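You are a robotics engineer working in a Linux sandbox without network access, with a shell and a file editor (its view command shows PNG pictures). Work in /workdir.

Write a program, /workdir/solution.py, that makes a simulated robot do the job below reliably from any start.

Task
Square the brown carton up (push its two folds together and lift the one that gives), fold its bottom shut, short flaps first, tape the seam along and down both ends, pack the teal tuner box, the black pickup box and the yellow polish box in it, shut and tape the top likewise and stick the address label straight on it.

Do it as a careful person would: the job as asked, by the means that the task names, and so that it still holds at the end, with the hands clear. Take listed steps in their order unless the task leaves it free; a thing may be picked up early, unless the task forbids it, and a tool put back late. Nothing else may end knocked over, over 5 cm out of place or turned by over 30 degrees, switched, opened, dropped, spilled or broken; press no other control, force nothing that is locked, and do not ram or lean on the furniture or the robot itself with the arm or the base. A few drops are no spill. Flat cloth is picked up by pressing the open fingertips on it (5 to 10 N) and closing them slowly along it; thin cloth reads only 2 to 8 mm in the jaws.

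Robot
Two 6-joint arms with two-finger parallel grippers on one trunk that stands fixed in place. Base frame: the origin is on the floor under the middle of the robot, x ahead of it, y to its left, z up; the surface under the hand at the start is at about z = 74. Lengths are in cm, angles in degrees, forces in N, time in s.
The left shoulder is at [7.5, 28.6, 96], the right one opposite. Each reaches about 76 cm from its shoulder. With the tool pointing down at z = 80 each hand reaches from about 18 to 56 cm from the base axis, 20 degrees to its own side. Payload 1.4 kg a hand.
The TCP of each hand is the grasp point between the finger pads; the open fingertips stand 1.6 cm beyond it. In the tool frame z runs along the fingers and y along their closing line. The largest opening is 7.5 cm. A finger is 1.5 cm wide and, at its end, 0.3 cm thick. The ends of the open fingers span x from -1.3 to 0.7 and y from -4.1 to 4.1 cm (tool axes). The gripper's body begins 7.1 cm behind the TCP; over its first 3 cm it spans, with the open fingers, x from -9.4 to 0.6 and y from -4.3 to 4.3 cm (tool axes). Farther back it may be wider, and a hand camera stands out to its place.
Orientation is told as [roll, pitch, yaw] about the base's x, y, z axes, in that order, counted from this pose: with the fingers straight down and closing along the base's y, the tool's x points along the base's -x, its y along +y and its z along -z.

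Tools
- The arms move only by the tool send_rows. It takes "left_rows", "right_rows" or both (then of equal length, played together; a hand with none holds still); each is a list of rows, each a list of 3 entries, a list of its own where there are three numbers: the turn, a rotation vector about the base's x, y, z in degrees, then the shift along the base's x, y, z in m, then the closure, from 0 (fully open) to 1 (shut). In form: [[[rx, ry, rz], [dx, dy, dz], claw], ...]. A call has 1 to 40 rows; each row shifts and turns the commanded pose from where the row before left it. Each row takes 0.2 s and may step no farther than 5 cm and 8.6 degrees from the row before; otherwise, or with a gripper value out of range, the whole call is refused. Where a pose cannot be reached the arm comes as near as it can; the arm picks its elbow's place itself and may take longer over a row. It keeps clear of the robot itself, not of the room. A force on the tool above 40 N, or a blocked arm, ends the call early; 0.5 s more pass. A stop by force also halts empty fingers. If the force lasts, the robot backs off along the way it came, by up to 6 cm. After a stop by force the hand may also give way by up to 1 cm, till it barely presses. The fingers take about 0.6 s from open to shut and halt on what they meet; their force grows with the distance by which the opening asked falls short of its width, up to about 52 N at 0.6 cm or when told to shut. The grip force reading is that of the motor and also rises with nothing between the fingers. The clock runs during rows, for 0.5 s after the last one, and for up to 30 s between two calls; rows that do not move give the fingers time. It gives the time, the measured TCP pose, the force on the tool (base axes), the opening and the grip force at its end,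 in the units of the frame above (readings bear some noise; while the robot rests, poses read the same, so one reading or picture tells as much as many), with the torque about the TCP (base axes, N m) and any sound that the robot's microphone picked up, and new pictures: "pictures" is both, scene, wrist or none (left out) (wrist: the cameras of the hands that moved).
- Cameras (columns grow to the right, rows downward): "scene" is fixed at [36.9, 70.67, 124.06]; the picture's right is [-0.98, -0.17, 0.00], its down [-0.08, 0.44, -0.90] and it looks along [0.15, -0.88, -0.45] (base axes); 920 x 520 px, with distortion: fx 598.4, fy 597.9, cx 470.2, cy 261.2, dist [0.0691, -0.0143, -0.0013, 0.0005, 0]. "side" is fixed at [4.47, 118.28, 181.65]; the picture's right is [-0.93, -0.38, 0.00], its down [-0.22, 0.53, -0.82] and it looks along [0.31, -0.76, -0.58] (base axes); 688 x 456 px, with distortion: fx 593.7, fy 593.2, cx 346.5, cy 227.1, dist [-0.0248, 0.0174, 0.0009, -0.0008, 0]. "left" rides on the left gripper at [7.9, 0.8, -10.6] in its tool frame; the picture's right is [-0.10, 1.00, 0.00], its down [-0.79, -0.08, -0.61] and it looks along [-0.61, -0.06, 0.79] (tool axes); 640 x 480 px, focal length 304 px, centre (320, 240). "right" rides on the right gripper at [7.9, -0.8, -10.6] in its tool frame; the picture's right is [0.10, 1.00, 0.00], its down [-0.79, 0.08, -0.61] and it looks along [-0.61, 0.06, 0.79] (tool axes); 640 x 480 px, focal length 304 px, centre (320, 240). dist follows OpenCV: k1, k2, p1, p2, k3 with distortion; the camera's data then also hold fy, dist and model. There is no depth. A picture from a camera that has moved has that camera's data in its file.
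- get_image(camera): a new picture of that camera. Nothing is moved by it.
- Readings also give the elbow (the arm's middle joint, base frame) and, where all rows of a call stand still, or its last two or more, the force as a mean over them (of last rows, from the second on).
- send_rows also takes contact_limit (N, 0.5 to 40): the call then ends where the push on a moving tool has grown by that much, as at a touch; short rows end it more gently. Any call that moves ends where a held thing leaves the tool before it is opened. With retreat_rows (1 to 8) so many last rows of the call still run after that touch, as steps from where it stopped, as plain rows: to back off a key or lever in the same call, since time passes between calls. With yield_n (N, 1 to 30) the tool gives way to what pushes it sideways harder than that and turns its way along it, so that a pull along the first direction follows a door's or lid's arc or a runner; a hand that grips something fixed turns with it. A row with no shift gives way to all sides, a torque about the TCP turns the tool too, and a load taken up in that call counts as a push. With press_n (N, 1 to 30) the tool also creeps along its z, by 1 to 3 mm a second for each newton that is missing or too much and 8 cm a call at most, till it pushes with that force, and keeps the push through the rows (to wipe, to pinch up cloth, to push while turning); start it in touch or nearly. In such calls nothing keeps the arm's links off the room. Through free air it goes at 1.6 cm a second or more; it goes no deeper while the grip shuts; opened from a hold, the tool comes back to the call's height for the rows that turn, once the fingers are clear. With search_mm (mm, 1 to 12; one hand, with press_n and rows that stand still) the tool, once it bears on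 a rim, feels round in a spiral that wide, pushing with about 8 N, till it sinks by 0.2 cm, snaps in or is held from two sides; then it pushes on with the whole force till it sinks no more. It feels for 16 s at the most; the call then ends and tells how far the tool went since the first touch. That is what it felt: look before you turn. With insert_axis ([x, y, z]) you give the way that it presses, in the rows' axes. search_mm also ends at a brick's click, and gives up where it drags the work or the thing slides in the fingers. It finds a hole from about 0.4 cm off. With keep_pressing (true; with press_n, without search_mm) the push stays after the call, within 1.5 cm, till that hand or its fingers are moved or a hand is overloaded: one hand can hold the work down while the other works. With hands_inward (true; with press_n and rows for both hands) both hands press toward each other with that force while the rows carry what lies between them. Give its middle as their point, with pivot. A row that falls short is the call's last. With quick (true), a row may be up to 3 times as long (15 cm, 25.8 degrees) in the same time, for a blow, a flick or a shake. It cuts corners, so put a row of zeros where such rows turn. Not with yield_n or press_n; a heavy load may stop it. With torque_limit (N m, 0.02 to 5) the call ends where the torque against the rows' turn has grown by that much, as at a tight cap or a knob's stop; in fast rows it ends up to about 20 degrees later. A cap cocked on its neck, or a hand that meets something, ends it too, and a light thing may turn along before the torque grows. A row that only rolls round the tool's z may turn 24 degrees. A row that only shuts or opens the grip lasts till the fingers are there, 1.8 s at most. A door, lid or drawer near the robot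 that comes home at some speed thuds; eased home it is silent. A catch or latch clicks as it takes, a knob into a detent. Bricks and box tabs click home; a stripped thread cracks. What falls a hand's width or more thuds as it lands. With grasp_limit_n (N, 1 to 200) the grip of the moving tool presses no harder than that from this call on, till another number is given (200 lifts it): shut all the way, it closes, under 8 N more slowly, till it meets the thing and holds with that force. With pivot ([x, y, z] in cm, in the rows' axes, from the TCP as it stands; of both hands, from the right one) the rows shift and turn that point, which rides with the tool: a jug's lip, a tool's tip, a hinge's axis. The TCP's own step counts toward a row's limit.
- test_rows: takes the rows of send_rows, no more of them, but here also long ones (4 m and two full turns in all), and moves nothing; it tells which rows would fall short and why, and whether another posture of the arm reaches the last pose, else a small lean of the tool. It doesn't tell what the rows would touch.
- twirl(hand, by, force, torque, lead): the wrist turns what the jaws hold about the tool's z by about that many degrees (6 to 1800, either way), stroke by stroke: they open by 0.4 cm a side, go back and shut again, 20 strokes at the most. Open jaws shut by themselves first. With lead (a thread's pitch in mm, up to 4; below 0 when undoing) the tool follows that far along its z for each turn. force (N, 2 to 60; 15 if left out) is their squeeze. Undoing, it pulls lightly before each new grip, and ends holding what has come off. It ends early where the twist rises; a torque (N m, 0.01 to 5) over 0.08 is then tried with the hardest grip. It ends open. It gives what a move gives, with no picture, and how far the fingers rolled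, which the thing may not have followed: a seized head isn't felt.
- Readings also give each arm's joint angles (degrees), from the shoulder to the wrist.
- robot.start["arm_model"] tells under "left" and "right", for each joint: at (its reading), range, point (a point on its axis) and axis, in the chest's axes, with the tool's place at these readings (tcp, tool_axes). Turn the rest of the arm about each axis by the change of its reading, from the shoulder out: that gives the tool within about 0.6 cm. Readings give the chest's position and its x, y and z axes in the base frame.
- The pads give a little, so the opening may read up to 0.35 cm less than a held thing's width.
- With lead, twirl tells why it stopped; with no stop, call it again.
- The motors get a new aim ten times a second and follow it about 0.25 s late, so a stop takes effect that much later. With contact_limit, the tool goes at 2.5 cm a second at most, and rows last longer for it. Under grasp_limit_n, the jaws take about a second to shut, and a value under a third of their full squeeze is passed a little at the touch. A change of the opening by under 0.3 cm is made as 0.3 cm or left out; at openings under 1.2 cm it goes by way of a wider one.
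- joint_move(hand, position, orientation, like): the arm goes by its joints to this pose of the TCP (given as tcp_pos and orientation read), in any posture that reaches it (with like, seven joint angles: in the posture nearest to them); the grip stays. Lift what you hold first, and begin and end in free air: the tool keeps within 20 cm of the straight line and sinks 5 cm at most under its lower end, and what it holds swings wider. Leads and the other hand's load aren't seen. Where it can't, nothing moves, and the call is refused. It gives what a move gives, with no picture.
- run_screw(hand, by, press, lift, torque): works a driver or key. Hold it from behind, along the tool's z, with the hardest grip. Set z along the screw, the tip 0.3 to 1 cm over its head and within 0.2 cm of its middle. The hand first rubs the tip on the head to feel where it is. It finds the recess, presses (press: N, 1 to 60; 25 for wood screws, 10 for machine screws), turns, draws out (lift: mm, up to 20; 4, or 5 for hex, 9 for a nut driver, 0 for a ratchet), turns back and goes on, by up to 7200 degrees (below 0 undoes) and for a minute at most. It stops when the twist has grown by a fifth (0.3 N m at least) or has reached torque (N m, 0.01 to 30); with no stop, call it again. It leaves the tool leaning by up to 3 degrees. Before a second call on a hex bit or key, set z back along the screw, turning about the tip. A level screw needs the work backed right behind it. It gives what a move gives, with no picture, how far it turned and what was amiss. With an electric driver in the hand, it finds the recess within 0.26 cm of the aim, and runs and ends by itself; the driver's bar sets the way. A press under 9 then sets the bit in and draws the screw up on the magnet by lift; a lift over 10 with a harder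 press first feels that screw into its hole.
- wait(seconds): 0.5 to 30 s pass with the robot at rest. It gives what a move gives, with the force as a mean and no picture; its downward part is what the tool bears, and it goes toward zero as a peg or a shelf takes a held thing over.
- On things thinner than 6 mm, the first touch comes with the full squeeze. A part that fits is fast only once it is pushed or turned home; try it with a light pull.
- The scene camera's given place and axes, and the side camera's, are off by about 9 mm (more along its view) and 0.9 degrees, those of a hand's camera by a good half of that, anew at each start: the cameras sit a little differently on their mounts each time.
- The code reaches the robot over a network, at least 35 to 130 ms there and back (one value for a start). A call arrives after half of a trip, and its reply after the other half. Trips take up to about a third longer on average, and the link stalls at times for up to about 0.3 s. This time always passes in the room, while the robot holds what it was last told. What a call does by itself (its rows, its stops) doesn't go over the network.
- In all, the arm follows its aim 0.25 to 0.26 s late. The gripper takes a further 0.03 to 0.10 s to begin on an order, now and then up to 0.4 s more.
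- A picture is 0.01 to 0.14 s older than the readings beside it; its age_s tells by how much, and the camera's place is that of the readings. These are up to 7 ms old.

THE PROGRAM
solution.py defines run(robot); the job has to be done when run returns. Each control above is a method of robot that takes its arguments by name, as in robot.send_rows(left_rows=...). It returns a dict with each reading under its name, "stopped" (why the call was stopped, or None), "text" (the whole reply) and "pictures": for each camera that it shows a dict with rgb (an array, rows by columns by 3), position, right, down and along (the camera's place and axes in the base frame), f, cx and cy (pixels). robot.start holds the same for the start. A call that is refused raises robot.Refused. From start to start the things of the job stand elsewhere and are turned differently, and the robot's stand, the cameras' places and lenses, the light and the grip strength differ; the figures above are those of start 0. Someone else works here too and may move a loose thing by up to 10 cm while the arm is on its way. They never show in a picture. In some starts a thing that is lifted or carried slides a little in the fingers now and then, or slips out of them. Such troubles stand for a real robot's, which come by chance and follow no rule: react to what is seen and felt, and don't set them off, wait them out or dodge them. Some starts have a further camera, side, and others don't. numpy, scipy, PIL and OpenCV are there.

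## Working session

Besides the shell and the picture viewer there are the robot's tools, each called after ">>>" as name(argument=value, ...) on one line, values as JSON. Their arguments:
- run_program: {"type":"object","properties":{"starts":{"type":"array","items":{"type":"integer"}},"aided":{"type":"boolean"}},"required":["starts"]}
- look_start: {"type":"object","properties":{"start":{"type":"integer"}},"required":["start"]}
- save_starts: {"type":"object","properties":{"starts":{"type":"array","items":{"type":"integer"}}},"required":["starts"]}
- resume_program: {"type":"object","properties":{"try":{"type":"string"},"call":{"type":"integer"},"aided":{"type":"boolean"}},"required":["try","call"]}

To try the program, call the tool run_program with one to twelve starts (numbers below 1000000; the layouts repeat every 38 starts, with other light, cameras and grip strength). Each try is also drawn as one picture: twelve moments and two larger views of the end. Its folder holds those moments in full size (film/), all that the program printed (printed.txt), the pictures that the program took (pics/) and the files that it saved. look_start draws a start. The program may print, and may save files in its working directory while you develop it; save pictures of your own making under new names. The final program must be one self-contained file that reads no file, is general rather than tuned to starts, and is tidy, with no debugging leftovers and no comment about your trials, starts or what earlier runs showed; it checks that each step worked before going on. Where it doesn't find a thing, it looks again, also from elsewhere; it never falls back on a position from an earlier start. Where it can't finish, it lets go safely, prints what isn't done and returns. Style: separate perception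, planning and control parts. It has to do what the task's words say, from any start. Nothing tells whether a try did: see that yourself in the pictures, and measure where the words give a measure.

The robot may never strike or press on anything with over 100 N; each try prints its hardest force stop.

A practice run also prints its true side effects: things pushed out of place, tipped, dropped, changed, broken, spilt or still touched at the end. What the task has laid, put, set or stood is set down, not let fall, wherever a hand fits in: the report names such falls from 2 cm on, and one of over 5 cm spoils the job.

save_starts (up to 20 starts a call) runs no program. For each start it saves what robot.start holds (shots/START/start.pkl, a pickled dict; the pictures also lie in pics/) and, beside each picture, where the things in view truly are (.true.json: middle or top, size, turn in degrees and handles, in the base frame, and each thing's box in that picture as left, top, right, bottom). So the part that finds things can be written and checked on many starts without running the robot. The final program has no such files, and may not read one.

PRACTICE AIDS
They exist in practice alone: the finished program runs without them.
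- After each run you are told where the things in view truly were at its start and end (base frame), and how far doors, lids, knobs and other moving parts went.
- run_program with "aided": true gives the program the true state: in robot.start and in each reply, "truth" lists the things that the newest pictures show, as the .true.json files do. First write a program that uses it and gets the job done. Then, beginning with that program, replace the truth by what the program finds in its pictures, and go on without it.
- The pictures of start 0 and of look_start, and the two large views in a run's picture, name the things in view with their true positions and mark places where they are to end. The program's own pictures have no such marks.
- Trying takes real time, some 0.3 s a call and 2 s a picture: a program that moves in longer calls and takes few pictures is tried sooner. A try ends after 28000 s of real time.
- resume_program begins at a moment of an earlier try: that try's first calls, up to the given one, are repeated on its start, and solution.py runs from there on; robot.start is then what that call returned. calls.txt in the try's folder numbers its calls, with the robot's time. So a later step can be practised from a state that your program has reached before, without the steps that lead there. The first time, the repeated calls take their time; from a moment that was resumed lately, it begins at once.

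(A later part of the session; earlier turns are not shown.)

```bash
cd /workdir && cat src/c_calib.py; for f in lib1 lib2 lib3 e20 e21 e22 e23 e11 e12; do echo "#### $f"; cat exp/$f.py; done; cat mock.py dev.py
```

```text
# ---------------------------------------------------------------- perception: the arms' own errors

CAMERA_MOUNT = {"left": Pose((7.95, 0.78, -10.65), from_rotvec((-28.45, -31.34, 91.8))),
                "right": Pose((7.95, -0.78, -10.65), from_rotvec((-30.6, -27.7, 81.12)))}
GRIPPER_OUTLINE = np.array([(228, 180), (252, 215), (250, 372), (290, 372), (294, 326), (372, 322), (364, 186),
                            (396, 170), (456, 246), (528, 304), (558, 360), (512, 480), (118, 480), (115, 404),
                            (60, 345), (158, 272)])
GEAR_PLAY = vec(0.0, 0.11, 0.11, 0.11, 0.13, 0.0)
GEAR_GIVE = vec(0.0, 0.025, 0.03, 0.3, 0.3, 0.0)


def joint_axes(hand, q):
    """A point on each joint's axis, the axes and the tool pose."""
    s = SIDE[hand]
    shoulder, elbow, wrist, centre, tool = arm_points(hand, q)
    heading = turn(Z, -s * q[0])
    swing = heading @ turn(Y, q[1] + q[2] + q[3])[:, 0]
    points = np.array([arm_base(hand), shoulder, elbow, wrist, centre, centre])
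    return points, np.array([-s * Z, heading[:, 1], heading[:, 1], heading[:, 1], -s * swing, -s * tool.R[:, 2]]), tool


def joint_torques(hand, q, force, at):
    """Torques in N m that a force on the tool puts on the joints."""
    points, axes, _ = joint_axes(hand, q)
    return (np.cross(at - points, force) * axes).sum(axis=1) / 100


def weight_torques(hand, q):
    points, axes, tool = joint_axes(hand, q)
    masses = ((2, 1.4, (points[1] + points[2]) / 2), (3, 1.0, (points[2] + points[3]) / 2), (3, 0.45, points[3]),
              (4, 0.4, points[4]), (6, 0.7, tool(-3.5, 0, -9)))
    torques = np.zeros(6)
    for joints, mass, at in masses:
        lever = at - points[:joints]
        torques[:joints] += 0.0981 * mass * (lever[:, 0] * axes[:joints, 1] - lever[:, 1] * axes[:joints, 0])
    return torques


class ArmModel:
    """Links an arm's readings to where its tool and camera truly are."""

    SPREAD = vec(1.0, 1.0, 1.0, 1.0, 1.0, 3.0, 0.35, 0.35, 0.35, 0.4, 0.4, 0.4)

    def __init__(self, hand, errors=None):
        self.hand = hand
        self.errors = np.zeros(12) if errors is None else np.array(errors, float)
        nominal = CAMERA_MOUNT[hand]
        self.mount = Pose(nominal.p + self.errors[6:9], from_rotvec(self.errors[9:]) @ nominal.R)

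    def joint_errors(self, q):
        torques = weight_torques(self.hand, q)
        return self.errors[:6] + GEAR_PLAY * np.tanh(torques / 0.05) + GEAR_GIVE * torques

    def tool(self, readings):
        return forward(self.hand, readings + self.joint_errors(readings))

    def camera(self, readings):
        return self.tool(readings) @ self.mount

    def readings(self, pose):
        q = inverse(self.hand, pose)
        return None if q is None else q - self.joint_errors(q)


class View:
    """One picture of a hand camera with the joint readings at which it was taken."""

    def __init__(self, hand, picture, readings, model):
        self.hand = hand
        self.rgb = np.ascontiguousarray(picture["rgb"], np.uint8)
        self.f, self.centre = float(picture["f"]), vec(picture["cx"] - 0.5, picture["cy"] - 0.5)
        self.readings = readings
        self.pose = model.camera(readings)
        outline = GRIPPER_OUTLINE if hand == "left" else GRIPPER_OUTLINE * (-1, 1) + (640, 0)
        self.free = cv2.fillPoly(np.ones(self.rgb.shape[:2], np.uint8), [outline.astype(np.int32)], 0)

    def project(self, points):
        local = self.pose.inv()(points)
        return self.centre + self.f * local[..., :2] / np.maximum(local[..., 2:], 0.5)

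    def local_rays(self, pixels):
        flat = (np.asarray(pixels, float) - self.centre) / self.f
        rays = np.concatenate([flat, np.ones(flat.shape[:-1] + (1,))], axis=-1)
        return rays / np.linalg.norm(rays, axis=-1, keepdims=True)


def match_features(views):
    """Corresponding points of all pairs of views: the views' numbers and the rays in the cameras' frames."""
    sift = cv2.SIFT_create(1500, contrastThreshold=0.012)
    rays, codes = [], []
    for view in views:
        spots, code = sift.detectAndCompute(cv2.cvtColor(view.rgb, cv2.COLOR_RGB2GRAY), view.free)
        code = np.ones((0, 128), np.float32) if code is None else code
        rays.append(view.local_rays(np.reshape([spot.pt for spot in spots], (-1, 2)) - 0.25))
        codes.append(np.sqrt(code / code.sum(axis=1, keepdims=True)))
    found = []
    for i, j in itertools.combinations(range(len(views)), 2):
        if min(len(codes[i]), len(codes[j])) < 20:
            continue
        likeness = codes[i] @ codes[j].T
        rows, best, back = np.arange(len(likeness)), likeness.argmax(axis=1), likeness.argmax(axis=0)
        first = 1 - likeness[rows, best]
        likeness[rows, best] = 0
        keep = rows[(first < 0.6 * (1 - likeness.max(axis=1))) & (back[best] == rows)]
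        if len(keep) >= 12:
            found.append(np.column_stack([np.full(len(keep), i), np.full(len(keep), j), rays[i][keep], rays[j][best[keep]]]))
    found = np.vstack(found) if found else np.zeros((0, 8))
    return found[:, 0].astype(int), found[:, 1].astype(int), found[:, 2:5], found[:, 5:]


def ray_misses(cameras, matches):
    """By what angle matched rays miss each other, and how that changes with both cameras' poses."""
    i, j, a, b = matches
    places, axes = np.array([c.p for c in cameras]), np.array([c.R for c in cameras])
    a, b = np.einsum("nij,nj->ni", axes[i], a), np.einsum("nij,nj->ni", axes[j], b)
    base = places[j] - places[i]
    ta, bt, ab = np.cross(base, a), np.cross(b, base), np.cross(a, b)
    norm = np.sqrt((ta ** 2 + bt ** 2).sum(axis=1, keepdims=True)) + 1e-6
    miss = (base * ab).sum(axis=1, keepdims=True) / norm
    by_shift = ab / norm - miss * base / (base ** 2).sum(axis=1, keepdims=True)
    slopes = np.zeros((len(i), len(cameras), 6))
    slopes[np.arange(len(i)), i] = np.hstack([-by_shift, np.radians(np.cross(a, bt) / norm)])
    slopes[np.arange(len(i)), j] = np.hstack([by_shift, np.radians(np.cross(b, ta) / norm)])
    return miss[:, 0], slopes.reshape(len(i), -1)


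def calibrate(views, matches):
    """Fits both arms' joint and camera errors to the matched rays. Returns the models and the sound matches."""
    count = len(views)
    spread = np.concatenate([ArmModel.SPREAD] * 2 + [vec(0.05, 0.05, 0.05, 0.1, 0.1, 0.1)] * count)
    chain = np.hstack([np.zeros((6 * count, 24)), np.eye(6 * count)])
    first = {hand: 12 * k for k, hand in enumerate(SIDE)}
    for n, view in enumerate(views):
        nominal = ArmModel(view.hand).camera(view.readings)
        for k, step in enumerate(np.eye(12) * 0.1):
            moved = ArmModel(view.hand, step).camera(view.readings)
            chain[6 * n:6 * n + 6, first[view.hand] + k] = 10 * np.r_[moved.p - nominal.p, rotvec(moved.R @ nominal.R.T)]
    x = np.zeros(len(spread))
    for step in range(28):
        models = {hand: ArmModel(hand, x[k:k + 12]) for hand, k in first.items()}
        cameras = [models[view.hand].camera(view.readings) for view in views]
        cameras = [Pose(c.p + d[:3], from_rotvec(d[3:]) @ c.R) for c, d in zip(cameras, x[24:].reshape(-1, 6))]
        miss, slopes = ray_misses(cameras, matches)
        scale = max(0.0025, 0.1 * 0.8 ** step)
        weight = 1 / (1 + (miss / scale) ** 2) / scale
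        slopes *= weight[:, None]
        normal = chain.T @ (slopes.T @ slopes) @ chain + np.diag(spread ** -2)
        x -= np.linalg.solve(normal, chain.T @ (slopes.T @ (miss * weight)) + x / spread ** 2)
    for view, camera in zip(views, cameras):
        view.pose = camera
    return models, tuple(part[np.abs(miss) < 0.003] for part in matches)


def triangulate(views, matches):
    """Places of those matched points that were seen from well apart."""
    i, j, a, b = matches
    places, axes = np.array([v.pose.p for v in views]), np.array([v.pose.R for v in views])
    a, b = np.einsum("nij,nj->ni", axes[i], a), np.einsum("nij,nj->ni", axes[j], b)
    across = np.cross(a, b)
    size = (across ** 2).sum(axis=1)
    depth = (np.cross(places[j] - places[i], b) * across).sum(axis=1) / (size + 1e-12)
    return (places[i] + a * depth[:, None])[(size > 0.03) & (depth > 8) & (depth < 70)]
#### lib1

TIP_CORNERS = np.array([(x, y, 1.6) for x in (-1.3, 0.7) for y in (-0.25, 0.25)])
def clamp_aim(hand, line, style, out=0.0, force=0.0):
    s = SIDE[hand]; lean, tilt, twist = style
    R = line.R @ turn(Y, -tilt) @ turn(X, -s * lean) @ TOOL_DOWN @ turn(Z, s * twist)
    inward = -s * line.R[:, 1]
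    corner = TIP_CORNERS[np.argmax(TIP_CORNERS @ R.T @ inward)]
    return Aim(Pose(line(0, s * (11.33 + out), 0) - R @ corner, R), inward * force, corner)
def carry(spy, room, arms, lines, F=7, pace=1.0, pics=True):
    styles = {}
    for h in SIDE:
        opts = list(itertools.product((42, 50), (-30, -15, 0, 15, 30, 45), (-40, -25)))
        sc = [room.ease(h, [clamp_aim(h, l, st).pose for l in lines] + [clamp_aim(h, l, st, 3).pose for l in (lines[0], lines[-1])], 0, ignore=("carton",), skip=8) + 0.02 * min(joint_margin(h, clamp_aim(h, l, st).pose) for l in lines) for st in opts]
        styles[h] = opts[int(np.argmax(sc))]; log(h, styles[h], max(sc))
    def both(l, out=0.0, F=0.0): return {h: clamp_aim(h, l, styles[h], out, F) for h in SIDE}
    for h in SIDE: arms.travel(h, both(lines[0], 3)[h].pose, SHUT)
    arms.move(both(lines[0], 0.6), pace=1.2); arms.settle("left", "right")
    arms.move(both(lines[0], -0.1), pace=0.4)
    arms.move(both(lines[0], 0, F), pace=0.5); spy.state()
    for l in lines[1:]:
        arms.move(both(l, 0, F), pace=pace)
        if pics: spy.state()
    arms.move(both(lines[-1], 0), pace=0.7); arms.move(both(lines[-1], 3), pace=1.5); spy.state()
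#### lib2

def flap_station(K, axis, side, angle, blocks, r=6.6, along=0.0, off=0.0):
    F = K.flap(axis, side, angle)
    return F(along, r, CARD / 2 + off), -F.R[:, 2], blocks
def plan_fold(room, K, axis, angles, other_angle, sides, r=6.6, along=None):
    plans, others = {}, None
    for h in sides:
        bl = lambda a: K.blocks(a, other_angle) if axis == 0 else K.blocks(other_angle, a)
        al = (along or {}).get(h, 0.0)
        st = [flap_station(K, axis, sides[h], angles[0], bl(angles[0]), r, al, 2.5)] + [flap_station(K, axis, sides[h], a, bl(a), r, al) for a in angles]
        if others is None and len(sides) > 1:
            n = K.pose.R[:, axis] * sides[h]
            room.blocks["half"] = Block(Pose(K.pose.p - n * 17 + Z * 30, K.pose.R), (30, 30, 30))
        Rs = room.stroke(h, st, others, ignore=("carton",))
        room.blocks.pop("half", None)
        plans[h] = [touch_pose(R, p, d)[0] for R, (p, d, _) in zip(Rs, st)]
        for k, (P, s) in enumerate(zip(plans[h], st)):
            log(h, P(FINGERTIP), to_rpy(P.R).round(), "margin", joint_margin(h, P), "ease", room.ease(h, P, 0, others and others[k], None, ("carton",), s[2]))
        others = [Posture(h, inverse(h, P), 0) for P in plans[h]]
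    return plans
#### lib3

def flap_push(K, axis, side, angle):
    return -K.flap(axis, side, angle).R[:, 2] * (3.2, 4.2)[axis] * min(1.0, angle / 50)
def fold_aims(room, hand, K, axis, side, angles, blocks, others=None, r=6.8, along=0.0):
    st = [flap_station(K, axis, side, angles[0], blocks(angles[0]), r, along, 2.5)] + [flap_station(K, axis, side, a, blocks(a), r, along) for a in angles]
    Rs = room.stroke(hand, st, others, ignore=("carton",))
    aims = []
    for k, (R, (p, d, b), a) in enumerate(zip(Rs, st, (0,) + tuple(angles))):
        P, corner = touch_pose(R, p, d)
        log(hand, a, P(FINGERTIP), to_rpy(P.R).round(), "margin", joint_margin(hand, P), "ease", room.ease(hand, P, 0, others and others[k], None, ("carton",), b))
        aims.append(Aim(P, flap_push(K, axis, side, a), corner))
    return aims
def spanning(K, angle, tilt, y, off=0.0, r=7.4):
    ey = K.pose.R[:, 1]
    R = tool_axes(-Z * math.cos(math.radians(tilt)) - ey * math.sin(math.radians(tilt)), ey)
    corner = vec(0.7, FULL_GAP / 2, 1.6)
    return Aim(Pose(K.flap(0, 1, angle)(y, r, CARD / 2 + off) - R @ corner, R), flap_push(K, 0, 1, angle), corner)
def close_end(spy, room, arms, K):
    post = lambda h, aim, gap=0.0: Posture(h, inverse(h, aim.pose), gap)
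    angles = (0, 25, 50, 72, 92)
    tilts = (34, 32, 28, 24, 22)
    Y0 = 3.4
    L = [spanning(K, 0, tilts[0], Y0, 2.0)] + [spanning(K, a, t, Y0) for a, t in zip(angles, tilts)]
    for a, aim in zip((0,) + angles, L): log("L", a, "margin", joint_margin("left", aim.pose), room.clearance(post("left", aim, 7.5), None, ("carton",), K.blocks(a, 0)))
    Rr = fold_aims(room, "right", K, 0, -1, (0, 27, 55, 80, 103), lambda a: K.blocks(a, 0), [post("left", a, 7.5) for a in L], r=6.0, along=-0.5)
    arms.travel("left", L[0].pose.shifted(Z * 3.5), OPEN); arms.travel("right", Rr[0].pose, SHUT)
    arms.move({"left": L[0]}); arms.settle("left", "right")
    arms.move({"left": L[1:], "right": Rr[1:]}, pace=1.2, rest=3); spy.state(); spy.state("left")
    log("L tips in K", K.pose.inv()(arms.pose("left")([(0.7, 3.75, 1.6), (0.7, -3.75, 1.6)])).tolist())
    hold = Aim(L[-1].pose, -Z * 5, vec(0.7, 0, 1.6))
    arms.move({"left": hold, "right": [Aim(a.pose) for a in Rr[-2::-1]]}, pace=1.5); spy.state()
    K = spy.upper(); room.blocks["carton"] = K.hull()
    me = arms.posture("left")
    far = lambda a: K.blocks(92, 0)[:6] + K.blocks(92, a)[6:]
    F = fold_aims(room, "right", K, 1, -1, (0, 20, 40, 58, 75, 90), far, [me] * 5 + [None] * 2, r=6.8)
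    arms.travel("right", F[0].pose)
    arms.move({"right": F[1:5]}, pace=0.9); spy.state(); spy.state("left")
    arms.move({"left": arms.aim["left"].pose.advanced(-11)}, pace=1.5); spy.state()
    arms.travel("left", arms.aim["left"].pose.shifted(vec(-6, 8, 0)), SHUT)
    F[-1].push = -Z * 9
    arms.move({"right": F[5:]}, pace=0.9); spy.state()
    K = spy.upper(); room.blocks["carton"] = K.hull()
    near = lambda a: K.blocks(92, a)[:6] + K.blocks(92, 90)[6:]
    N = fold_aims(room, "left", K, 1, 1, (0, 22, 45, 68, 90), near, [arms.posture("right")] * 6, r=6.3)
    arms.travel("left", N[0].pose, SHUT)
    N[-1].push = -Z * 8
    arms.move({"left": N[1:]}, pace=0.9); spy.state(); spy.state("right")
    spy.wait(seconds=6)
    arms.move({"left": [Aim(a.pose) for a in N[-2:1:-1]], "right": [Aim(a.pose) for a in F[-2:2:-1]]}, pace=1.2); spy.state()
#### e20
def run(robot):
    spy, room, arms = dev_rig(robot); blocks35(room)
    arms.move({"right": arms.pose("right").shifted(vec(-2, -3, 6))})
    C = Pose((46.3, -15.2, 82.33), turn(Z, -1))
    room.blocks["carton"] = Block(C, (26.3, 22.7, 16.7))
    L = lambda x, y, z, psi: Pose((x, y, z), turn(Z, psi))
    c0 = C(-4.2, 0, -0.8)
    carry(spy, room, arms, [L(*c0, -1), L(42, -14, 87, -1), L(42, -12, 91, -1), L(42, -10, 93.8, -1), L(43, -2, 93.8, -25), L(43.5, -2, 91.3, -25)])
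    spy.state("left"); spy.state("right")
    log(spy.truth)
#### e21
def run(robot):
    spy, room, arms = dev_rig(robot); blocks35(room)
    K = Carton(Pose((44.15, -0.25, 87.2), turn(Z, 69)))
    room.blocks["carton"] = K.hull()
    def to(*ks, pace=1.5):
        arms.move({h: [P[h][k] for k in ks] for h in SIDE}, pace=pace); spy.state()
    arms.move({h: arms.pose(h).shifted(vec(0, 1 * SIDE[h], 5)) for h in SIDE}); spy.state()
    P = plan_fold(room, K, 1, (0, 25, 50, 70, 90), 70, {"left": 1, "right": -1})
    for h in SIDE: arms.travel(h, P[h][0], SHUT)
    to(1, 2); to(3); to(4); to(5)
    for d in (1, 2):
        arms.move({h: P[h][5].shifted(-Z * d) for h in SIDE}, pace=0.5); spy.state()
    spy.state("right")
    to(5, 4, 3, 2); spy.wait(seconds=5); spy.state()
#### e22
def run(robot):
    spy, room, arms = dev_rig(robot); blocks35(room)
    K = Carton(Pose((43.9, -0.9, 87.2), turn(Z, 69)))
    room.blocks["carton"] = K.hull()
    angles = (0, 25, 50, 75, 100, 115, 130)
    P = plan_fold(room, K, 0, angles, 0, {"left": 1, "right": -1}, r=6.8)
    for h in SIDE: arms.travel(h, P[h][0], SHUT)
    def aim(h, k, F):
        a = angles[max(k - 1, 0)]
        return Aim(P[h][k], -K.flap(0, SIDE[h], a).R[:, 2] * F * min(1, a / 50))
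    def to(*ks, pace=1.5, F=3):
        arms.move({h: [aim(h, k, F) for k in ks] for h in SIDE}, pace=pace); spy.state()
    to(1, 2, 3, 4, 5); spy.wait(seconds=20); to(4, 3, 2, F=0)
    to(3, 4, 5, 6, 7); to(6, 5, 4, 3, F=0)
    for a in (145, 165):
        to(4, 5, 6, 7)
        def deep(h, a):
            R = turn(K.flap(0, SIDE[h], 0).R[:, 0], 0) @ tool_axes(-Z, K.pose.R[:, 0] * SIDE[h])
            p, d, _ = flap_station(K, 0, SIDE[h], a, None, 6.5)
            return Aim(touch_pose(P[h][7].R, p, d)[0].toward(touch_pose(R, p, d)[0], 0.7), d * 3)
        arms.move({"right": deep("right", a), "left": aim("left", 5, 3)}, pace=0.8); spy.state()
        to(7, 6, 5, 4, 3, F=0)
#### e23
def run(robot):
    spy, room, arms = dev_rig(robot); blocks35(room)
    spy.state(); spy.state("side")
    K = spy.upper(); room.blocks["carton"] = K.hull(); log(K.pose.p, K.pose.yaw)
    close_end(spy, room, arms, K)
#### e11
def run(robot):
    g = Rig(robot)
    def frame():
        c = g.truth["brown carton"]; return Pose(c["centre"][:2] + [74.0], turn(Z, c["yaw"]))
    C = frame(); ex, ey = C.R[:, 0], C.R[:, 1]
    RT = vec(0, -3.75, 1.6)
    def tip(p, lean=0, off=vec(0, 0, 1.6)):
        R = turn(ey, lean) @ tool_axes(-Z, -ey)
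        return Pose(p - R @ off, R)
    LL, RL = -30, 18
    g.move(left=tip(C(-13, 0, 10), LL), right=tip(C(29, 0, 10), RL, RT), claw={"left": 1, "right": 0}, joint=True)
    g.move(left=tip(C(-12.3, 0, 1.5), LL), right=tip(C(28.2, 0, 2), RL, RT))
    def arc(ph, s, rl, r=16, F=0, deep=0.0):
        a = math.radians(ph)
        p = C(11 + s + r * math.cos(a) + 0.1, 0, 0.35 + r * math.sin(a))
        return loaded("right", tip(p, rl, RT - Z * deep), unit(C(-11 + s, 0, 0) - p) * F, at=p)
    for zt in (0.9, 1.15, 0.65):
        log("==", zt)
        C = frame()
        g.move(left=tip(C(-12.0, 0, 0.9), LL), right=tip(C(28.0, 0, zt), RL, RT), step=0.4)
        g.move(left=tip(C(-10.7, 0, 0.8), LL), step=0.3)
        g.move(left=loaded("left", tip(C(-10.7, 0, 0.6), LL), -Z * 8), step=0.3)
        dz = 0
        for x in (27.8, 27.4, 27.0):
            dz -= 0.8 * (C.inv()(g.pose("right")(RT))[2] - zt)
            g.move(right=tip(C(x, 0, zt + dz), RL, RT), step=0.3)
        p = C(27, 0, zt + dz)
        g.move(right=loaded("right", tip(p, RL, RT), -ex * 8, p), step=0.3, ang=1)
        p = g.pose("right")(RT) + Z * 2.5
        g.move(right=loaded("right", tip(p, RL, RT), -ex * 10, p), step=0.4, ang=1); g.pic("right"); g.state()
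        for F in (18, 26):
            r = g.move(right=loaded("right", tip(p, RL, RT), -ex * F, p), step=0.4, ang=1.5, hold=1, pictures="wrist"); g.state()
        if g.wall() > 5: break
        g.move(right=loaded("right", tip(p, RL, RT), -ex * 4, p), step=0.8); g.move(right=tip(p - Z * 2.5 + ex, RL, RT), step=0.6)
        g.pic("left")
    C = Pose(frame().p, C.R)
    for ph, F in [(22, 18), (34, 12), (48, 6), (62, 3)]:
        g.move(right=arc(ph, 0, 18, 16, F, deep=0.2 + ph / 200), step=0.8, pictures="wrist"); g.state()
    g.move(left=tip(C(-11.3, 0, 2.5), -33), step=0.8)
    for ph, s, ll, rl, deep in [(75, 3, -35, 12, 0.8), (88, 6, -40, 2, 1.2), (100, 8, -45, -8, 1.5)]:
        g.move(left=tip(C(-11.3 + s + 2.5 / math.tan(math.radians(ph)), 0, 2.5), ll), right=arc(ph, s, rl, 16, 2, deep), step=1.0, pictures="wrist"); g.state()
    g.move(left=tip(C(-10, 0, 7), -45), step=2)
    g.move(left=tip(C(-22, 0, 20), -20), step=3)
    for ph in (112, 125, 135, 142):
        g.move(right=arc(ph, 8, -8, 15.8, 0, 1.5), step=1.0, pictures="wrist"); g.state()
    g.move(right=[arc(ph, 8, -8, 15.8, 0, 1.5) for ph in (130, 115, 100, 90)], step=1.5, pictures="scene"); g.state()
    g.move(right=g.cmd["right"].shifted(Z * 6 + ex), pictures="scene"); g.state()
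#### e12
def run(robot):
    g = Rig(robot)
    C = Pose((46.5, 6.8, 74.0), turn(Z, -90)); ex, ey = C.R[:, 0], C.R[:, 1]
    RT = vec(0.3, -3.75, 1.6); LT = vec(0, 0, 1.6)
    def tip(p, lean=0, off=LT, tilt=0):
        R = turn(ex, tilt) @ turn(ey, lean) @ tool_axes(-Z, -ey)
        return Pose(p - R @ off, R)
    def arc(ph, s, rl, F=0, N=0, tilt=25):
        a = math.radians(ph)
        p = C(11 + s + 16 * math.cos(a) + 0.1, 0, 0.2 + 16 * math.sin(a))
        return loaded("right", tip(p, rl, RT, tilt), unit(C(-11 + s, 0, 0) - p) * F - Z * N, at=p)
    g.cmd["right"] = Pose((46.54, -7.81, 90.79), from_rpy([20, 0, -0.2])); g.cmd["left"] = loaded("left", tip(Pose((46.5, 5.5, 74), C.R)(-10.7, 0, 0.6), -30), -Z * 8)
    for ph, s, lz, ll, rl, tilt, N in [(62, 0, 1.3, -33, 17, 8, 0), (72, 5, 1.3, -35, 15, 15, 0), (86, 10, 1.3, -39, 12, 22, 0), (100, 14, 1.0, -43, 8, 25, 0), (102, 14, 0.7, -43, -4, 25, 8)]:
        g.move(left=loaded("left", tip(C(-11.3 + s, 0, lz), ll), ex * 8), right=arc(ph, s, rl, 9, N, tilt), step=1.0, ang=3, pictures="wrist"); g.state()
    g.move(left=tip(C(-2, 0, 2), -45), right=arc(102, 14, -4, 4, 10), step=1, pictures="wrist"); g.state()
    g.move(left=tip(C(-12, 0, 14), -30), step=3)
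    for ph in (112, 125, 135, 142):
        g.move(right=arc(ph, 14, -4, 0, 10), step=1.0, pictures="wrist"); g.state()
    g.move(right=[arc(ph, 14, -4, 0, 6) for ph in (130, 115, 100, 90)], step=1.5, pictures="scene"); g.state()
    g.move(right=g.cmd["right"].shifted(Z * 4 + ex), pictures="scene"); g.state()
#!/usr/bin/env python3
# dry run of solution.py without physics: mock.py RUN_DIR [local call number]
import sys, os, pickle, runpy, numpy as np, time
src = os.path.abspath(sys.argv[1]); os.makedirs('/tmp/mock', exist_ok=True); os.chdir('/tmp/mock')
G = runpy.run_path('/workdir/solution.py'); globals().update({k: G[k] for k in ('Pose','from_rpy','to_rpy','from_rotvec','inverse')})
if src.endswith('.pkl'):
    r = pickle.load(open(src, 'rb')); import glob, json
    truth = {t['name']: t for f in glob.glob(os.path.dirname(src) + '/pics/*.true.json') for t in json.load(open(f))['things']}
else:
    f = open(src + '/replies.pkl', 'rb'); want = int(sys.argv[2]) if len(sys.argv) > 2 else 10**9
    while True:
        try: n, rr, tt = pickle.load(f)
        except EOFError: break
        r, truth = rr, tt
        if n >= want: break
class Robot:
    class Refused(Exception): pass
    def __init__(s):
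        s.r = dict(r, truth=list(truth.values()), stopped=None, text='', pictures={}); s.start = dict(s.r)
        s.P = {h: Pose(r[h + '_tcp_pos'], from_rpy(r[h + '_orientation'])) for h in ('left', 'right')}
    def send_rows(s, **k):
        for h in s.P:
            rows = k.get(h + '_rows')
            if not rows: continue
            assert 1 <= len(rows) <= 40
            for w, d, c in rows:
                assert np.linalg.norm(w) <= 8.6 and np.linalg.norm(d) <= 0.05 and 0 <= c <= 1
                s.P[h] = Pose(s.P[h].p + 100 * np.array(d), from_rotvec(w) @ s.P[h].R)
            n = len(rows)
            s.r.update({h + '_tcp_pos': list(s.P[h].p), h + '_orientation': list(to_rpy(s.P[h].R)), h + '_joint angles': list(np.insert(inverse(h, s.P[h]), 2, 0)), h + '_finger_gap': round(max(7.5 * (1 - c), float(os.environ.get('GAP', 0))), 2)})
        s.r['t'] += 0.2 * n + 0.6
        return dict(s.r)
    def get_image(s, camera): return dict(s.r, pictures={camera: dict(rgb=np.zeros((480, 640, 3), np.uint8), f=304, cx=320, cy=240)})
    def joint_move(s, **k): return dict(s.r)
    def wait(s, **k): return dict(s.r)
t = time.time(); R = Robot(); G['run'](R); print('mock ok; robot time', round(R.r['t'] - r['t']), 'cpu', round(time.time() - t))
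# offline helpers
import json, pickle, glob, os, sys
for _f in ('a_kin','b_body','c_calib','d_things','f_plan','g_ctl'): exec(open(f'/workdir/src/{_f}.py').read())
np.set_printoptions(precision=2, suppress=True, linewidth=200)
def load(path):
    d=json.load(open(path[:-4]+'.json')); d['rgb']=cv2.imread(path)[:,:,::-1].copy(); return d
def campose(d):
    M=np.array([d['right'],d['down'],d['along']],float).T
    return Pose(d['position'],Rotation.from_matrix(M).as_matrix())
def proj(d,pts,P=None):
    P=P or campose(d); c=P.inv()(np.asarray(pts,float))
    return np.stack([d['f']*c[...,0]/c[...,2]+d['cx'],d['f']*c[...,1]/c[...,2]+d['cy']],-1)
def truth(i):
    th={}
    for f in glob.glob(f'/workdir/shots/{i}/pics/*.true.json'):
        for t in json.load(open(f))['things']: th[t['name']]=t
    return th
def draw(im,uv,col=(255,0,0),closed=True):
    cv2.polylines(im,[np.round(np.asarray(uv)*16).astype(np.int32)],closed,col,1,cv2.LINE_AA,4)
def save(im,name='/workdir/pics/m.png'): cv2.imwrite(name,im[:,:,::-1])
def grid(ims,cols,w=None):
    if w: ims=[cv2.resize(i,(w,int(i.shape[0]*w/i.shape[1])),interpolation=cv2.INTER_AREA) for i in ims]
    h=max(i.shape[0] for i in ims); ww=max(i.shape[1] for i in ims); rows=(len(ims)+cols-1)//cols
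    M=np.zeros((rows*h,cols*ww,3),np.uint8)
    for k,i in enumerate(ims): M[(k//cols)*h:(k//cols)*h+i.shape[0],(k%cols)*ww:(k%cols)*ww+i.shape[1]]=i
    return M
```

```bash
cd /workdir && cat /tmp/t.py; echo ------; cat /tmp/t2.py; ls runs; ls runs/032*; ls shots/35 shots/35/pics; nproc
```

```text
exec(open('/workdir/dev.py').read())
ROLLER=vec(14.15,-5.05,0)
GUN=np.array([(3.7+3.3*math.cos(a),0.9+3.3*math.sin(a),z,2.1) for a in np.arange(8)*math.pi/4 for z in(-1,1)]+[(x,-1.7,0,1.8) for x in (-14,-11.5,-9,-6.5,-4)]+[(x,y,z,1.4) for x,y in((14.15,-5.05),(12.9,-2.6),(10.5,-4)) for z in(-1.6,1.6)])
def grasp(flip,al,xg):
    z=vec(math.sin(math.radians(al)),0,-math.cos(math.radians(al)))
    return Pose((xg,-1.7,0),tool_axes(z, X if flip else -X))
def gun_at(p,e,h):
    a=math.radians(h); hd=e*math.cos(a)+Z*math.sin(a); zg=np.cross(Z,e); R=np.column_stack([-hd,np.cross(zg,-hd),zg])
    return Pose(p-R@ROLLER,R)
def path(c,psi,top,h0=88):
    e=turn(Z,psi)@X; c=vec(*c,top); L=12.5
    return [gun_at(c-e*(L+2)-Z*6,e,h0),gun_at(c-e*L+Z*1.2,e,h0),gun_at(c-e*6+Z*1.2,e,85),gun_at(c+e*L+Z*1.2,e,36),gun_at(c+e*L-Z*6,e,36),gun_at(c+e*L-Z*6,e,62)]
room=Room(); room.blocks["wall"] = Block(Pose((50, -56, 100)), (200, 20, 200))
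G=grasp(1,10,-6); load=np.column_stack([G.inv()(GUN[:,:3]),GUN[:,3]])
for cx in (34,44,49):
 for cy in (-3,3):
  for psi in (35,45,55,65,75):
   row=[]
   for top in (92.4,84.5):
    pp=path((cx,cy),psi,top); m=min(joint_margin('left',P@G) for P in pp)
    if m<0: row.append(round(m)); continue
    L=[Posture('left',inverse('left',P@G),2,load) for P in pp[:3]]
    K=Pose((cx,cy,top),turn(Z,psi)); blk=[Block(K@Pose((0,0,-5.3)),(22.7,16.7,10.6))]
    best=(-9,)
    for xh in (2,8):
      for R in TOOL_TURNS:
        if R[2,2]>-0.3: continue
        P=touch_pose(R,K(xh,0,0),-Z)[0]
        if joint_margin('right',P)<12: continue
        me=Posture('right',inverse('right',P),0)
        e=min(ball_gap(me.bulk,l.bulk) for l in L)
        if e>best[0]:
            e=min(e,2*room.clearance(me,None,(),blk))
            if e>best[0]: best=(round(e,1),xh,tuple(int(v) for v in to_rpy(R)),round(joint_margin('right',P)))
    row.append((round(m),best))
   print(cx,cy,psi,row)
------
exec(open('/workdir/dev.py').read())
ROLLER=vec(14.15,-5.05,0)
GUN=np.array([(3.7+3.3*math.cos(a),0.9+3.3*math.sin(a),z,2.1) for a in np.arange(8)*math.pi/4 for z in(-1,1)]+[(x,-1.7,0,1.8) for x in (-14,-11.5,-9,-6.5,-4)]+[(x,y,z,1.4) for x,y in((14.15,-5.05),(12.9,-2.6),(10.5,-4)) for z in(-1.6,1.6)])
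def grasp(flip,al,xg):
    z=vec(math.sin(math.radians(al)),0,-math.cos(math.radians(al)))
    return Pose((xg,-1.7,0),tool_axes(z, X if flip else -X))
def gun_at(p,e,h):
    a=math.radians(h); hd=e*math.cos(a)+Z*math.sin(a); zg=np.cross(Z,e); R=np.column_stack([-hd,np.cross(zg,-hd),zg])
    return Pose(p-R@ROLLER,R)
def path(c,psi,top,h0=88):
    e=turn(Z,psi)@X; c=vec(*c,top); L=12.5
    return [gun_at(c-e*(L+2)-Z*6,e,h0),gun_at(c-e*L+Z*1.2,e,h0),gun_at(c-e*6+Z*1.2,e,85),gun_at(c+e*L+Z*1.2,e,36),gun_at(c+e*L-Z*6,e,36),gun_at(c+e*L-Z*6,e,62)]
room=Room(); room.blocks["wall"] = Block(Pose((50, -56, 100)), (200, 20, 200))
G=grasp(1,10,-6); load=np.column_stack([G.inv()(GUN[:,:3]),GUN[:,3]])

for cx in (33,39,45):
 for cy in (-3,3):
  for psi in (30,36,42,48):
   row=[]
   for top in (92.4,84.5):
    pp=path((cx,cy),psi,top); m=min(joint_margin('left',P@G) for P in pp)
    if m<0: row.append(round(m)); continue
    L=[Posture('left',inverse('left',P@G),2,load) for P in pp[:3]]
    K=Pose((cx,cy,top),turn(Z,psi)); blk=[Block(K@Pose((0,0,-5.3)),(22.7,16.7,10.6))]
    best=(-9,)
    for de in (50,65,80,95):
      for xh in (0,3,6):
       for rho in (-30,-15,0,15,30):
        R=K.R@turn(Z,de)@turn(X,rho)@turn(Y,4)@tool_axes(X-Z,X+Z)
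        P=Pose(K(xh,2,0)-R@vec(-1.3,0,1.6),R)
        mm=min(joint_margin('right',P),joint_margin('right',P.shifted(Z*2)))
        if mm<6: continue
        me=Posture('right',inverse('right',P),0)
        e=min(mm/4,min(ball_gap(me.bulk,l.bulk) for l in L))
        if e>best[0]: best=(round(e,1),de,xh,rho,round(mm))
    row.append(best)
    row.append(round(m))
   print(cx,cy,psi,row)
003_start1
004_start35
005_start35
006_start35
007_start35
008_start35
009_start35
010_start35
011_start35
012_start35
013_start35
014_start35
015_start35
016_start35
017_start35
018_start35
019_start35
020_start35
021_start35
022_start35
023_start35
024_start35
025_start35
026_start35
027_start35
028_start35
029_start35
030_start12
030_start35
031_start35
032_start35
033_start35
034_start35
035_start35
036_start35
calls.txt
film
film.png
log.txt
pics
printed.txt
replies.pkl
solution.py
shots/35:
pics
start.pkl

shots/35/pics:
000_left.json
000_left.png
000_left.true.json
000_right.json
000_right.png
000_right.true.json
000_scene.json
000_scene.png
000_scene.true.json
000_side.json
000_side.png
000_side.true.json
2
```

View /workdir/start0/pics/000_scene.png

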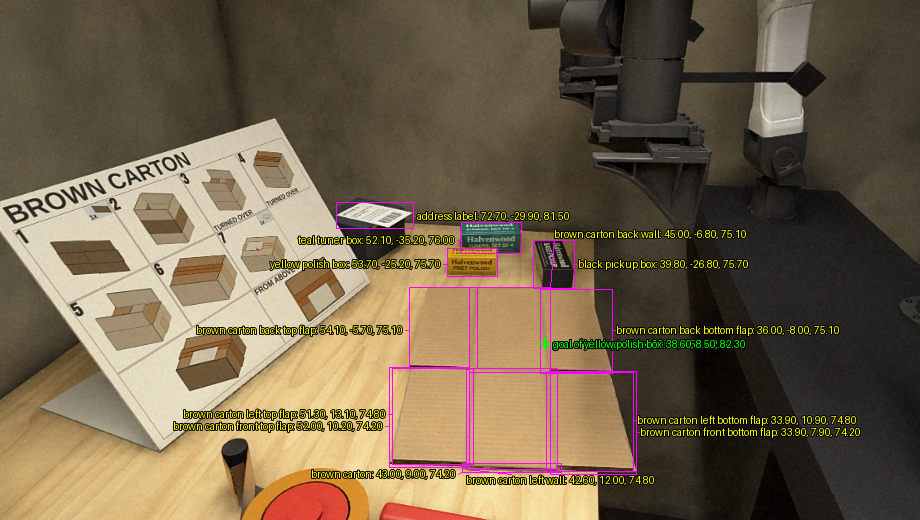

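View /workdir/runs/032_start35/film.png

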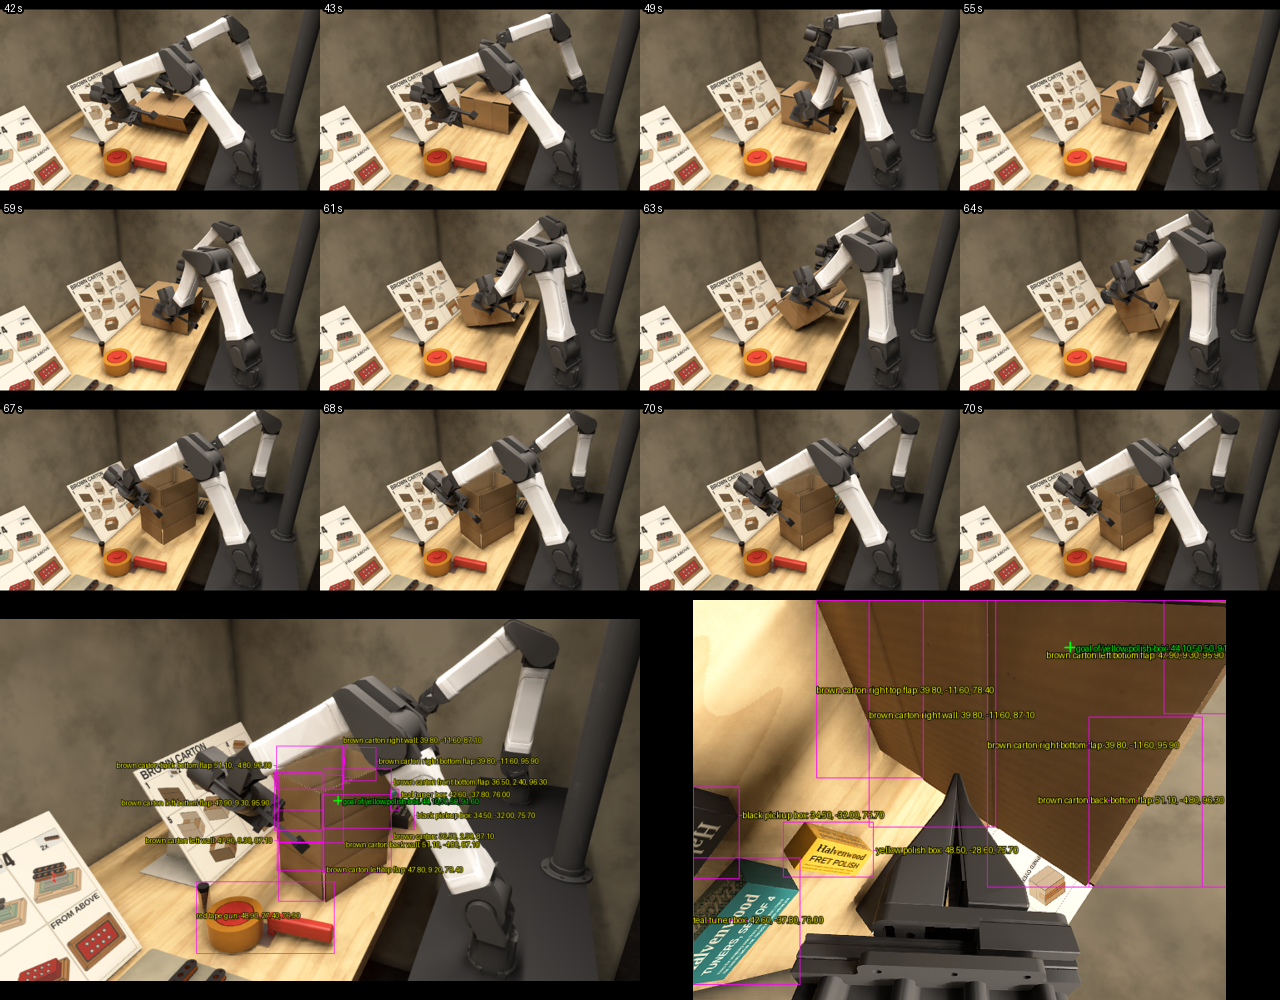

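```bash
cd /workdir && tail -5 runs/032_start35/log.txt | cut -c1-3000; tail -8 runs/032_start35/calls.txt | cut -c1-200; cat shots/35/pics/000_scene.true.json | head -c 2500
```

```text
#23 t70 r tip [ 38.32 -15.75  91.2 ] [ 45.   2. -44.] F [ 3.  1. -1.] gap 0.0 
   carton [36.5, 2.5, 87.1] -111.0 90 wall 84.6 B [0.0, 0.1, 0.2, 0.0] T [1.2, -0.0, 0.1, 0.0]
   carton [36.5, 2.5, 87.1] -111.0 90 wall 84.6 B [0.0, 0.1, 0.2, 0.0] T [1.2, -0.0, 0.1, 0.0]
   carton [36.5, 2.5, 87.1] -111.0 90 wall 84.6 B [0.0, 0.1, 0.2, 0.0] T [1.2, -0.0, 0.1, 0.0]
{'brown carton': {'name': 'brown carton', 'centre': [36.5, 2.5, 87.1], 'size': [22.0, 10.1, 0.4], 'yaw': -111.0, 'tilt': 90, 'foot_top_z': [82.1, 92.2]}, 'teal tuner box': {'name': 'teal tuner box', 'centre': [42.6, -37.8, 76.0], 'size': [11.0, 5.5, 4.0], 'yaw': 83.0, 'tilt': 0, 'foot_top_z': [74.0, 78.0]}, 'black pickup box': {'name': 'black pickup box', 'centre': [34.5, -32.0, 75.7], 'size': [11.5, 5.0, 3.5], 'yaw': -90.0, 'tilt': 0, 'foot_top_z': [74.0, 77.5]}, 'yellow polish box': {'name': 'yellow polish box', 'centre': [48.5, -28.6, 75.7], 'size': [8.5, 4.0, 3.5], 'yaw': -1.0, 'tilt': 0, 'foot_top_z': [74.0, 77.5]}, 'address label': {'name': 'address label', 'centre': [63.5, -33.0, 81.5], 'size': [7.6, 11.4, 0.0], 'yaw': -90.0, 'tilt': 0, 'foot_top_z': [81.4, 81.6]}, 'brown carton back wall': {'name': 'brown carton back wall', 'centre': [51.1, -4.8, 87.1], 'moves': 'turns', 'axis': [0.0, 0.0, 1.0], 'pivot': [47.0, -15.0, 87.1], 'now': 95.4, 'shut_open': [90.0, 0.0]}, 'brown carton back bottom flap': {'name': 'brown carton back bottom flap', 'centre': [51.1, -4.8, 96.3], 'handles': [[49.9, -8.1, 99.5]], 'moves': 'turns', 'axis': [-0.36, -0.93, 0.0], 'pivot': [51.1, -4.8, 92.2], 'now': 0.0, 'shut_open': [90.0, 0.0]}, 'brown carton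 back top flap': {'name': 'brown carton back top flap', 'centre': [50.8, -5.2, 79.4], 'handles': [[50.9, -5.3, 76.2]], 'moves': 'turns', 'axis': [0.4, 0.91, -0.02], 'pivot': [50.7, -5.1, 83.5], 'now': 0.0, 'shut_open': [90.0, 0.0]}, 'brown carton right wall': {'name': 'brown carton right wall', 'centre': [39.8, -11.6, 87.1], 'moves': 'turns', 'axis': [0.0, 0.0, 1.0], 'pivot': [32.7, -7.9, 87.1], 'now': 84.6, 'shut_open': [90.0, 0.0]}, 'red tape gun': {'name': 'red tape gun', 'centre': [48.9, 27.4, 76.9], 'size': [30.7, 12.5, 5.8], 'yaw': 5.0, 'tilt': 0, 'foot_top_z': [74.0, 79.8], 'handles': [[39.7, 24.8, 76.9]]}, 'brown carton left wall': {'name': 'brown carton left wall', 'centre': [47.9, 9.3, 87.1], 'moves': 'turns', 'axis': [0.0, 0.0, 1.0], 'pivot': [54.9, 5.5, 87.1], 'now': 84.6, 'shut_open': [90.0, 0.0]}, 'brown carton right bottom flap': {'name': 'brown carton right bottom flap', 'centre': [39.8, -11.6, 95.9], 'handles': [[37.5, -10.4, 99.1]], 'moves': 'turns', 'axis': [-0.9, 0.44, 0.0], 'pivot': [39.8, -11.6, 91.8], 'now': 0.1, 'shut_open': [90.0, 0.0]}, 'brown carton left bottom flap': {'name': 'brown carton left bottom flap', 'centre': [47.9, 9.3, 95.9], 'handles': [[50.1, 8.1, 99.1]], 'moves': 'turns', 'axis': [0.9, -0.45, 0.0], 'pivot': [47.9, 9.3, 91.8], 'now': 0.0, 'shut_open': [90.0, 0.0]}, 'brown carton right top flap': {'name': 'brown carton right top flap', 'centre': [39.8, -11.6, 78.4], 'handles': [[39.8, -11.6, 75.2]], 'moves': 'turns', 'axis': [0.9, -0.44, 0.0], 'pivot': [39.8, -11.6, 82.5], 'now': -0.0, 'shut_open': [90.0, 0.0]}, 'brown carton left top flap': {'name': 'brown carton left top flap', 'centre': [47.8, 9.2, 78.4], 'handles': [[47.8, 9.1, 75.2]], 'moves': 'turns', 'axis': [-0.9, 0.45, 
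49 66.8 s get_image
50 68.0 s send_rows
51 68.0 s get_image
52 69.0 s send_rows
53 70.1 s send_rows
54 70.2 s get_image
55 70.2 s get_image
56 70.3 s get_image
{"time_s": 0.0, "things": [{"name": "brown carton", "centre": [46.5, 5.5, 74.2], "size": [22.0, 10.1, 0.4], "yaw": -90.0, "tilt": 0, "foot_top_z": [74.0, 74.3], "box": [388, 359, 493, 421]}, {"name": "teal tuner box", "centre": [42.6, -37.8, 76.0], "size": [11.0, 5.5, 4.0], "yaw": 83.0, "tilt": 0, "foot_top_z": [74.0, 78.0], "box": [528, 256, 556, 283]}, {"name": "brown carton inside", "top": [42.0, 5.5, 82.3], "size": [20.8, 14.8], "yaw": -90.0}, {"name": "black pickup box", "centre": [34.5, -32.0, 75.7], "size": [11.5, 5.0, 3.5], "yaw": -90.0, "tilt": 0, "foot_top_z": [74.0, 77.5], "box": [561, 261, 601, 303]}, {"name": "yellow polish box", "centre": [48.4, -27.3, 75.7], "size": [8.5, 4.0, 3.5], "yaw": 3.0, "tilt": 0, "foot_top_z": [74.0, 77.5], "box": [485, 264, 531, 293]}, {"name": "address label", "centre": [63.5, -33.0, 81.5], "size": [7.6, 11.4, 0.0], "yaw": -90.0, "tilt": 0, "foot_top_z": [81.4, 81.6], "box": [420, 222, 482, 242]}, {"name": "brown carton front bottom flap", "centre": [37.4, 5.5, 74.2], "handles": [[34.1, 9.1, 74.2]], "moves": "turns", "axis": [0.0, 1.0, 0.0], "pivot": [41.4, 5.5, 74.2], "now": 0.0, "shut_open": [90.0, 0.0], "box": [452, 355, 547, 434]}, {"name": "brown carton left bottom flap", "centre": [37.8, 8.5, 74.8], "handles": [[34.5, 5.9, 74.9]], "moves": "turns", "axis": [0.0, -1.0, 0.03], "pivot": [41.8, 8.5, 74.8], "now": 0.0, "shut_open": [90.0, 0.0], "box": [449, 359, 534, 430]}, {"name": "brown carton back bottom flap", "centre": [37.4, -10.5, 75.1], "handles": [[34.1, -14.1, 75.1]], "moves": "turns", "axis": [0.0, -1.0, 0.0], "pivot": [41.4, -10.5, 75.1], "now": 0.0, "shut_open":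 [90.0, 0.0], "box": [491, 300, 573, 369]}, {"name": "brown carton left wall", "centre": [46.5, 8.5, 74.8], "moves": "turns", "axis": [-1.0, 0.0, 0.0], "pivot": [46.5, 0.5, 74.9], "now": 2.0, "shut_open": [90.0, 0.0], "box": [391, 346, 488, 418]}, {"name": "brown carton back wall", "centre": [46.5, -10.5, 75.1], "moves": "turns", "axis": [-1.0, 0.0, 0.0], "pivot": [46.5, -21.5, 74.9], "now": 178.0, "shut_open": [90.0, 0.0], "box": [434, 290, 533, 359]}, {"name": "brown carton back top flap", "centre": [55.6, -10.5, 75.1], "handles": [[58.9, -10.5, 75.1]], "moves": "turns", "axis": [0.0, 1.0, 0.0], "pivot": [51.6, -10.5, 75.1], "now": 0.0, "shut_open": [90.0, 0.0], "box": [394, 284, 482, 345]}, {"name": "brown carton left top flap", "centre": [55.2, 8.5, 74.8], "handles": [[58.5, 8.5, 74.8]], "moves": "turns", "axis": [0.0, 1.0, -0.03], "pivot
```

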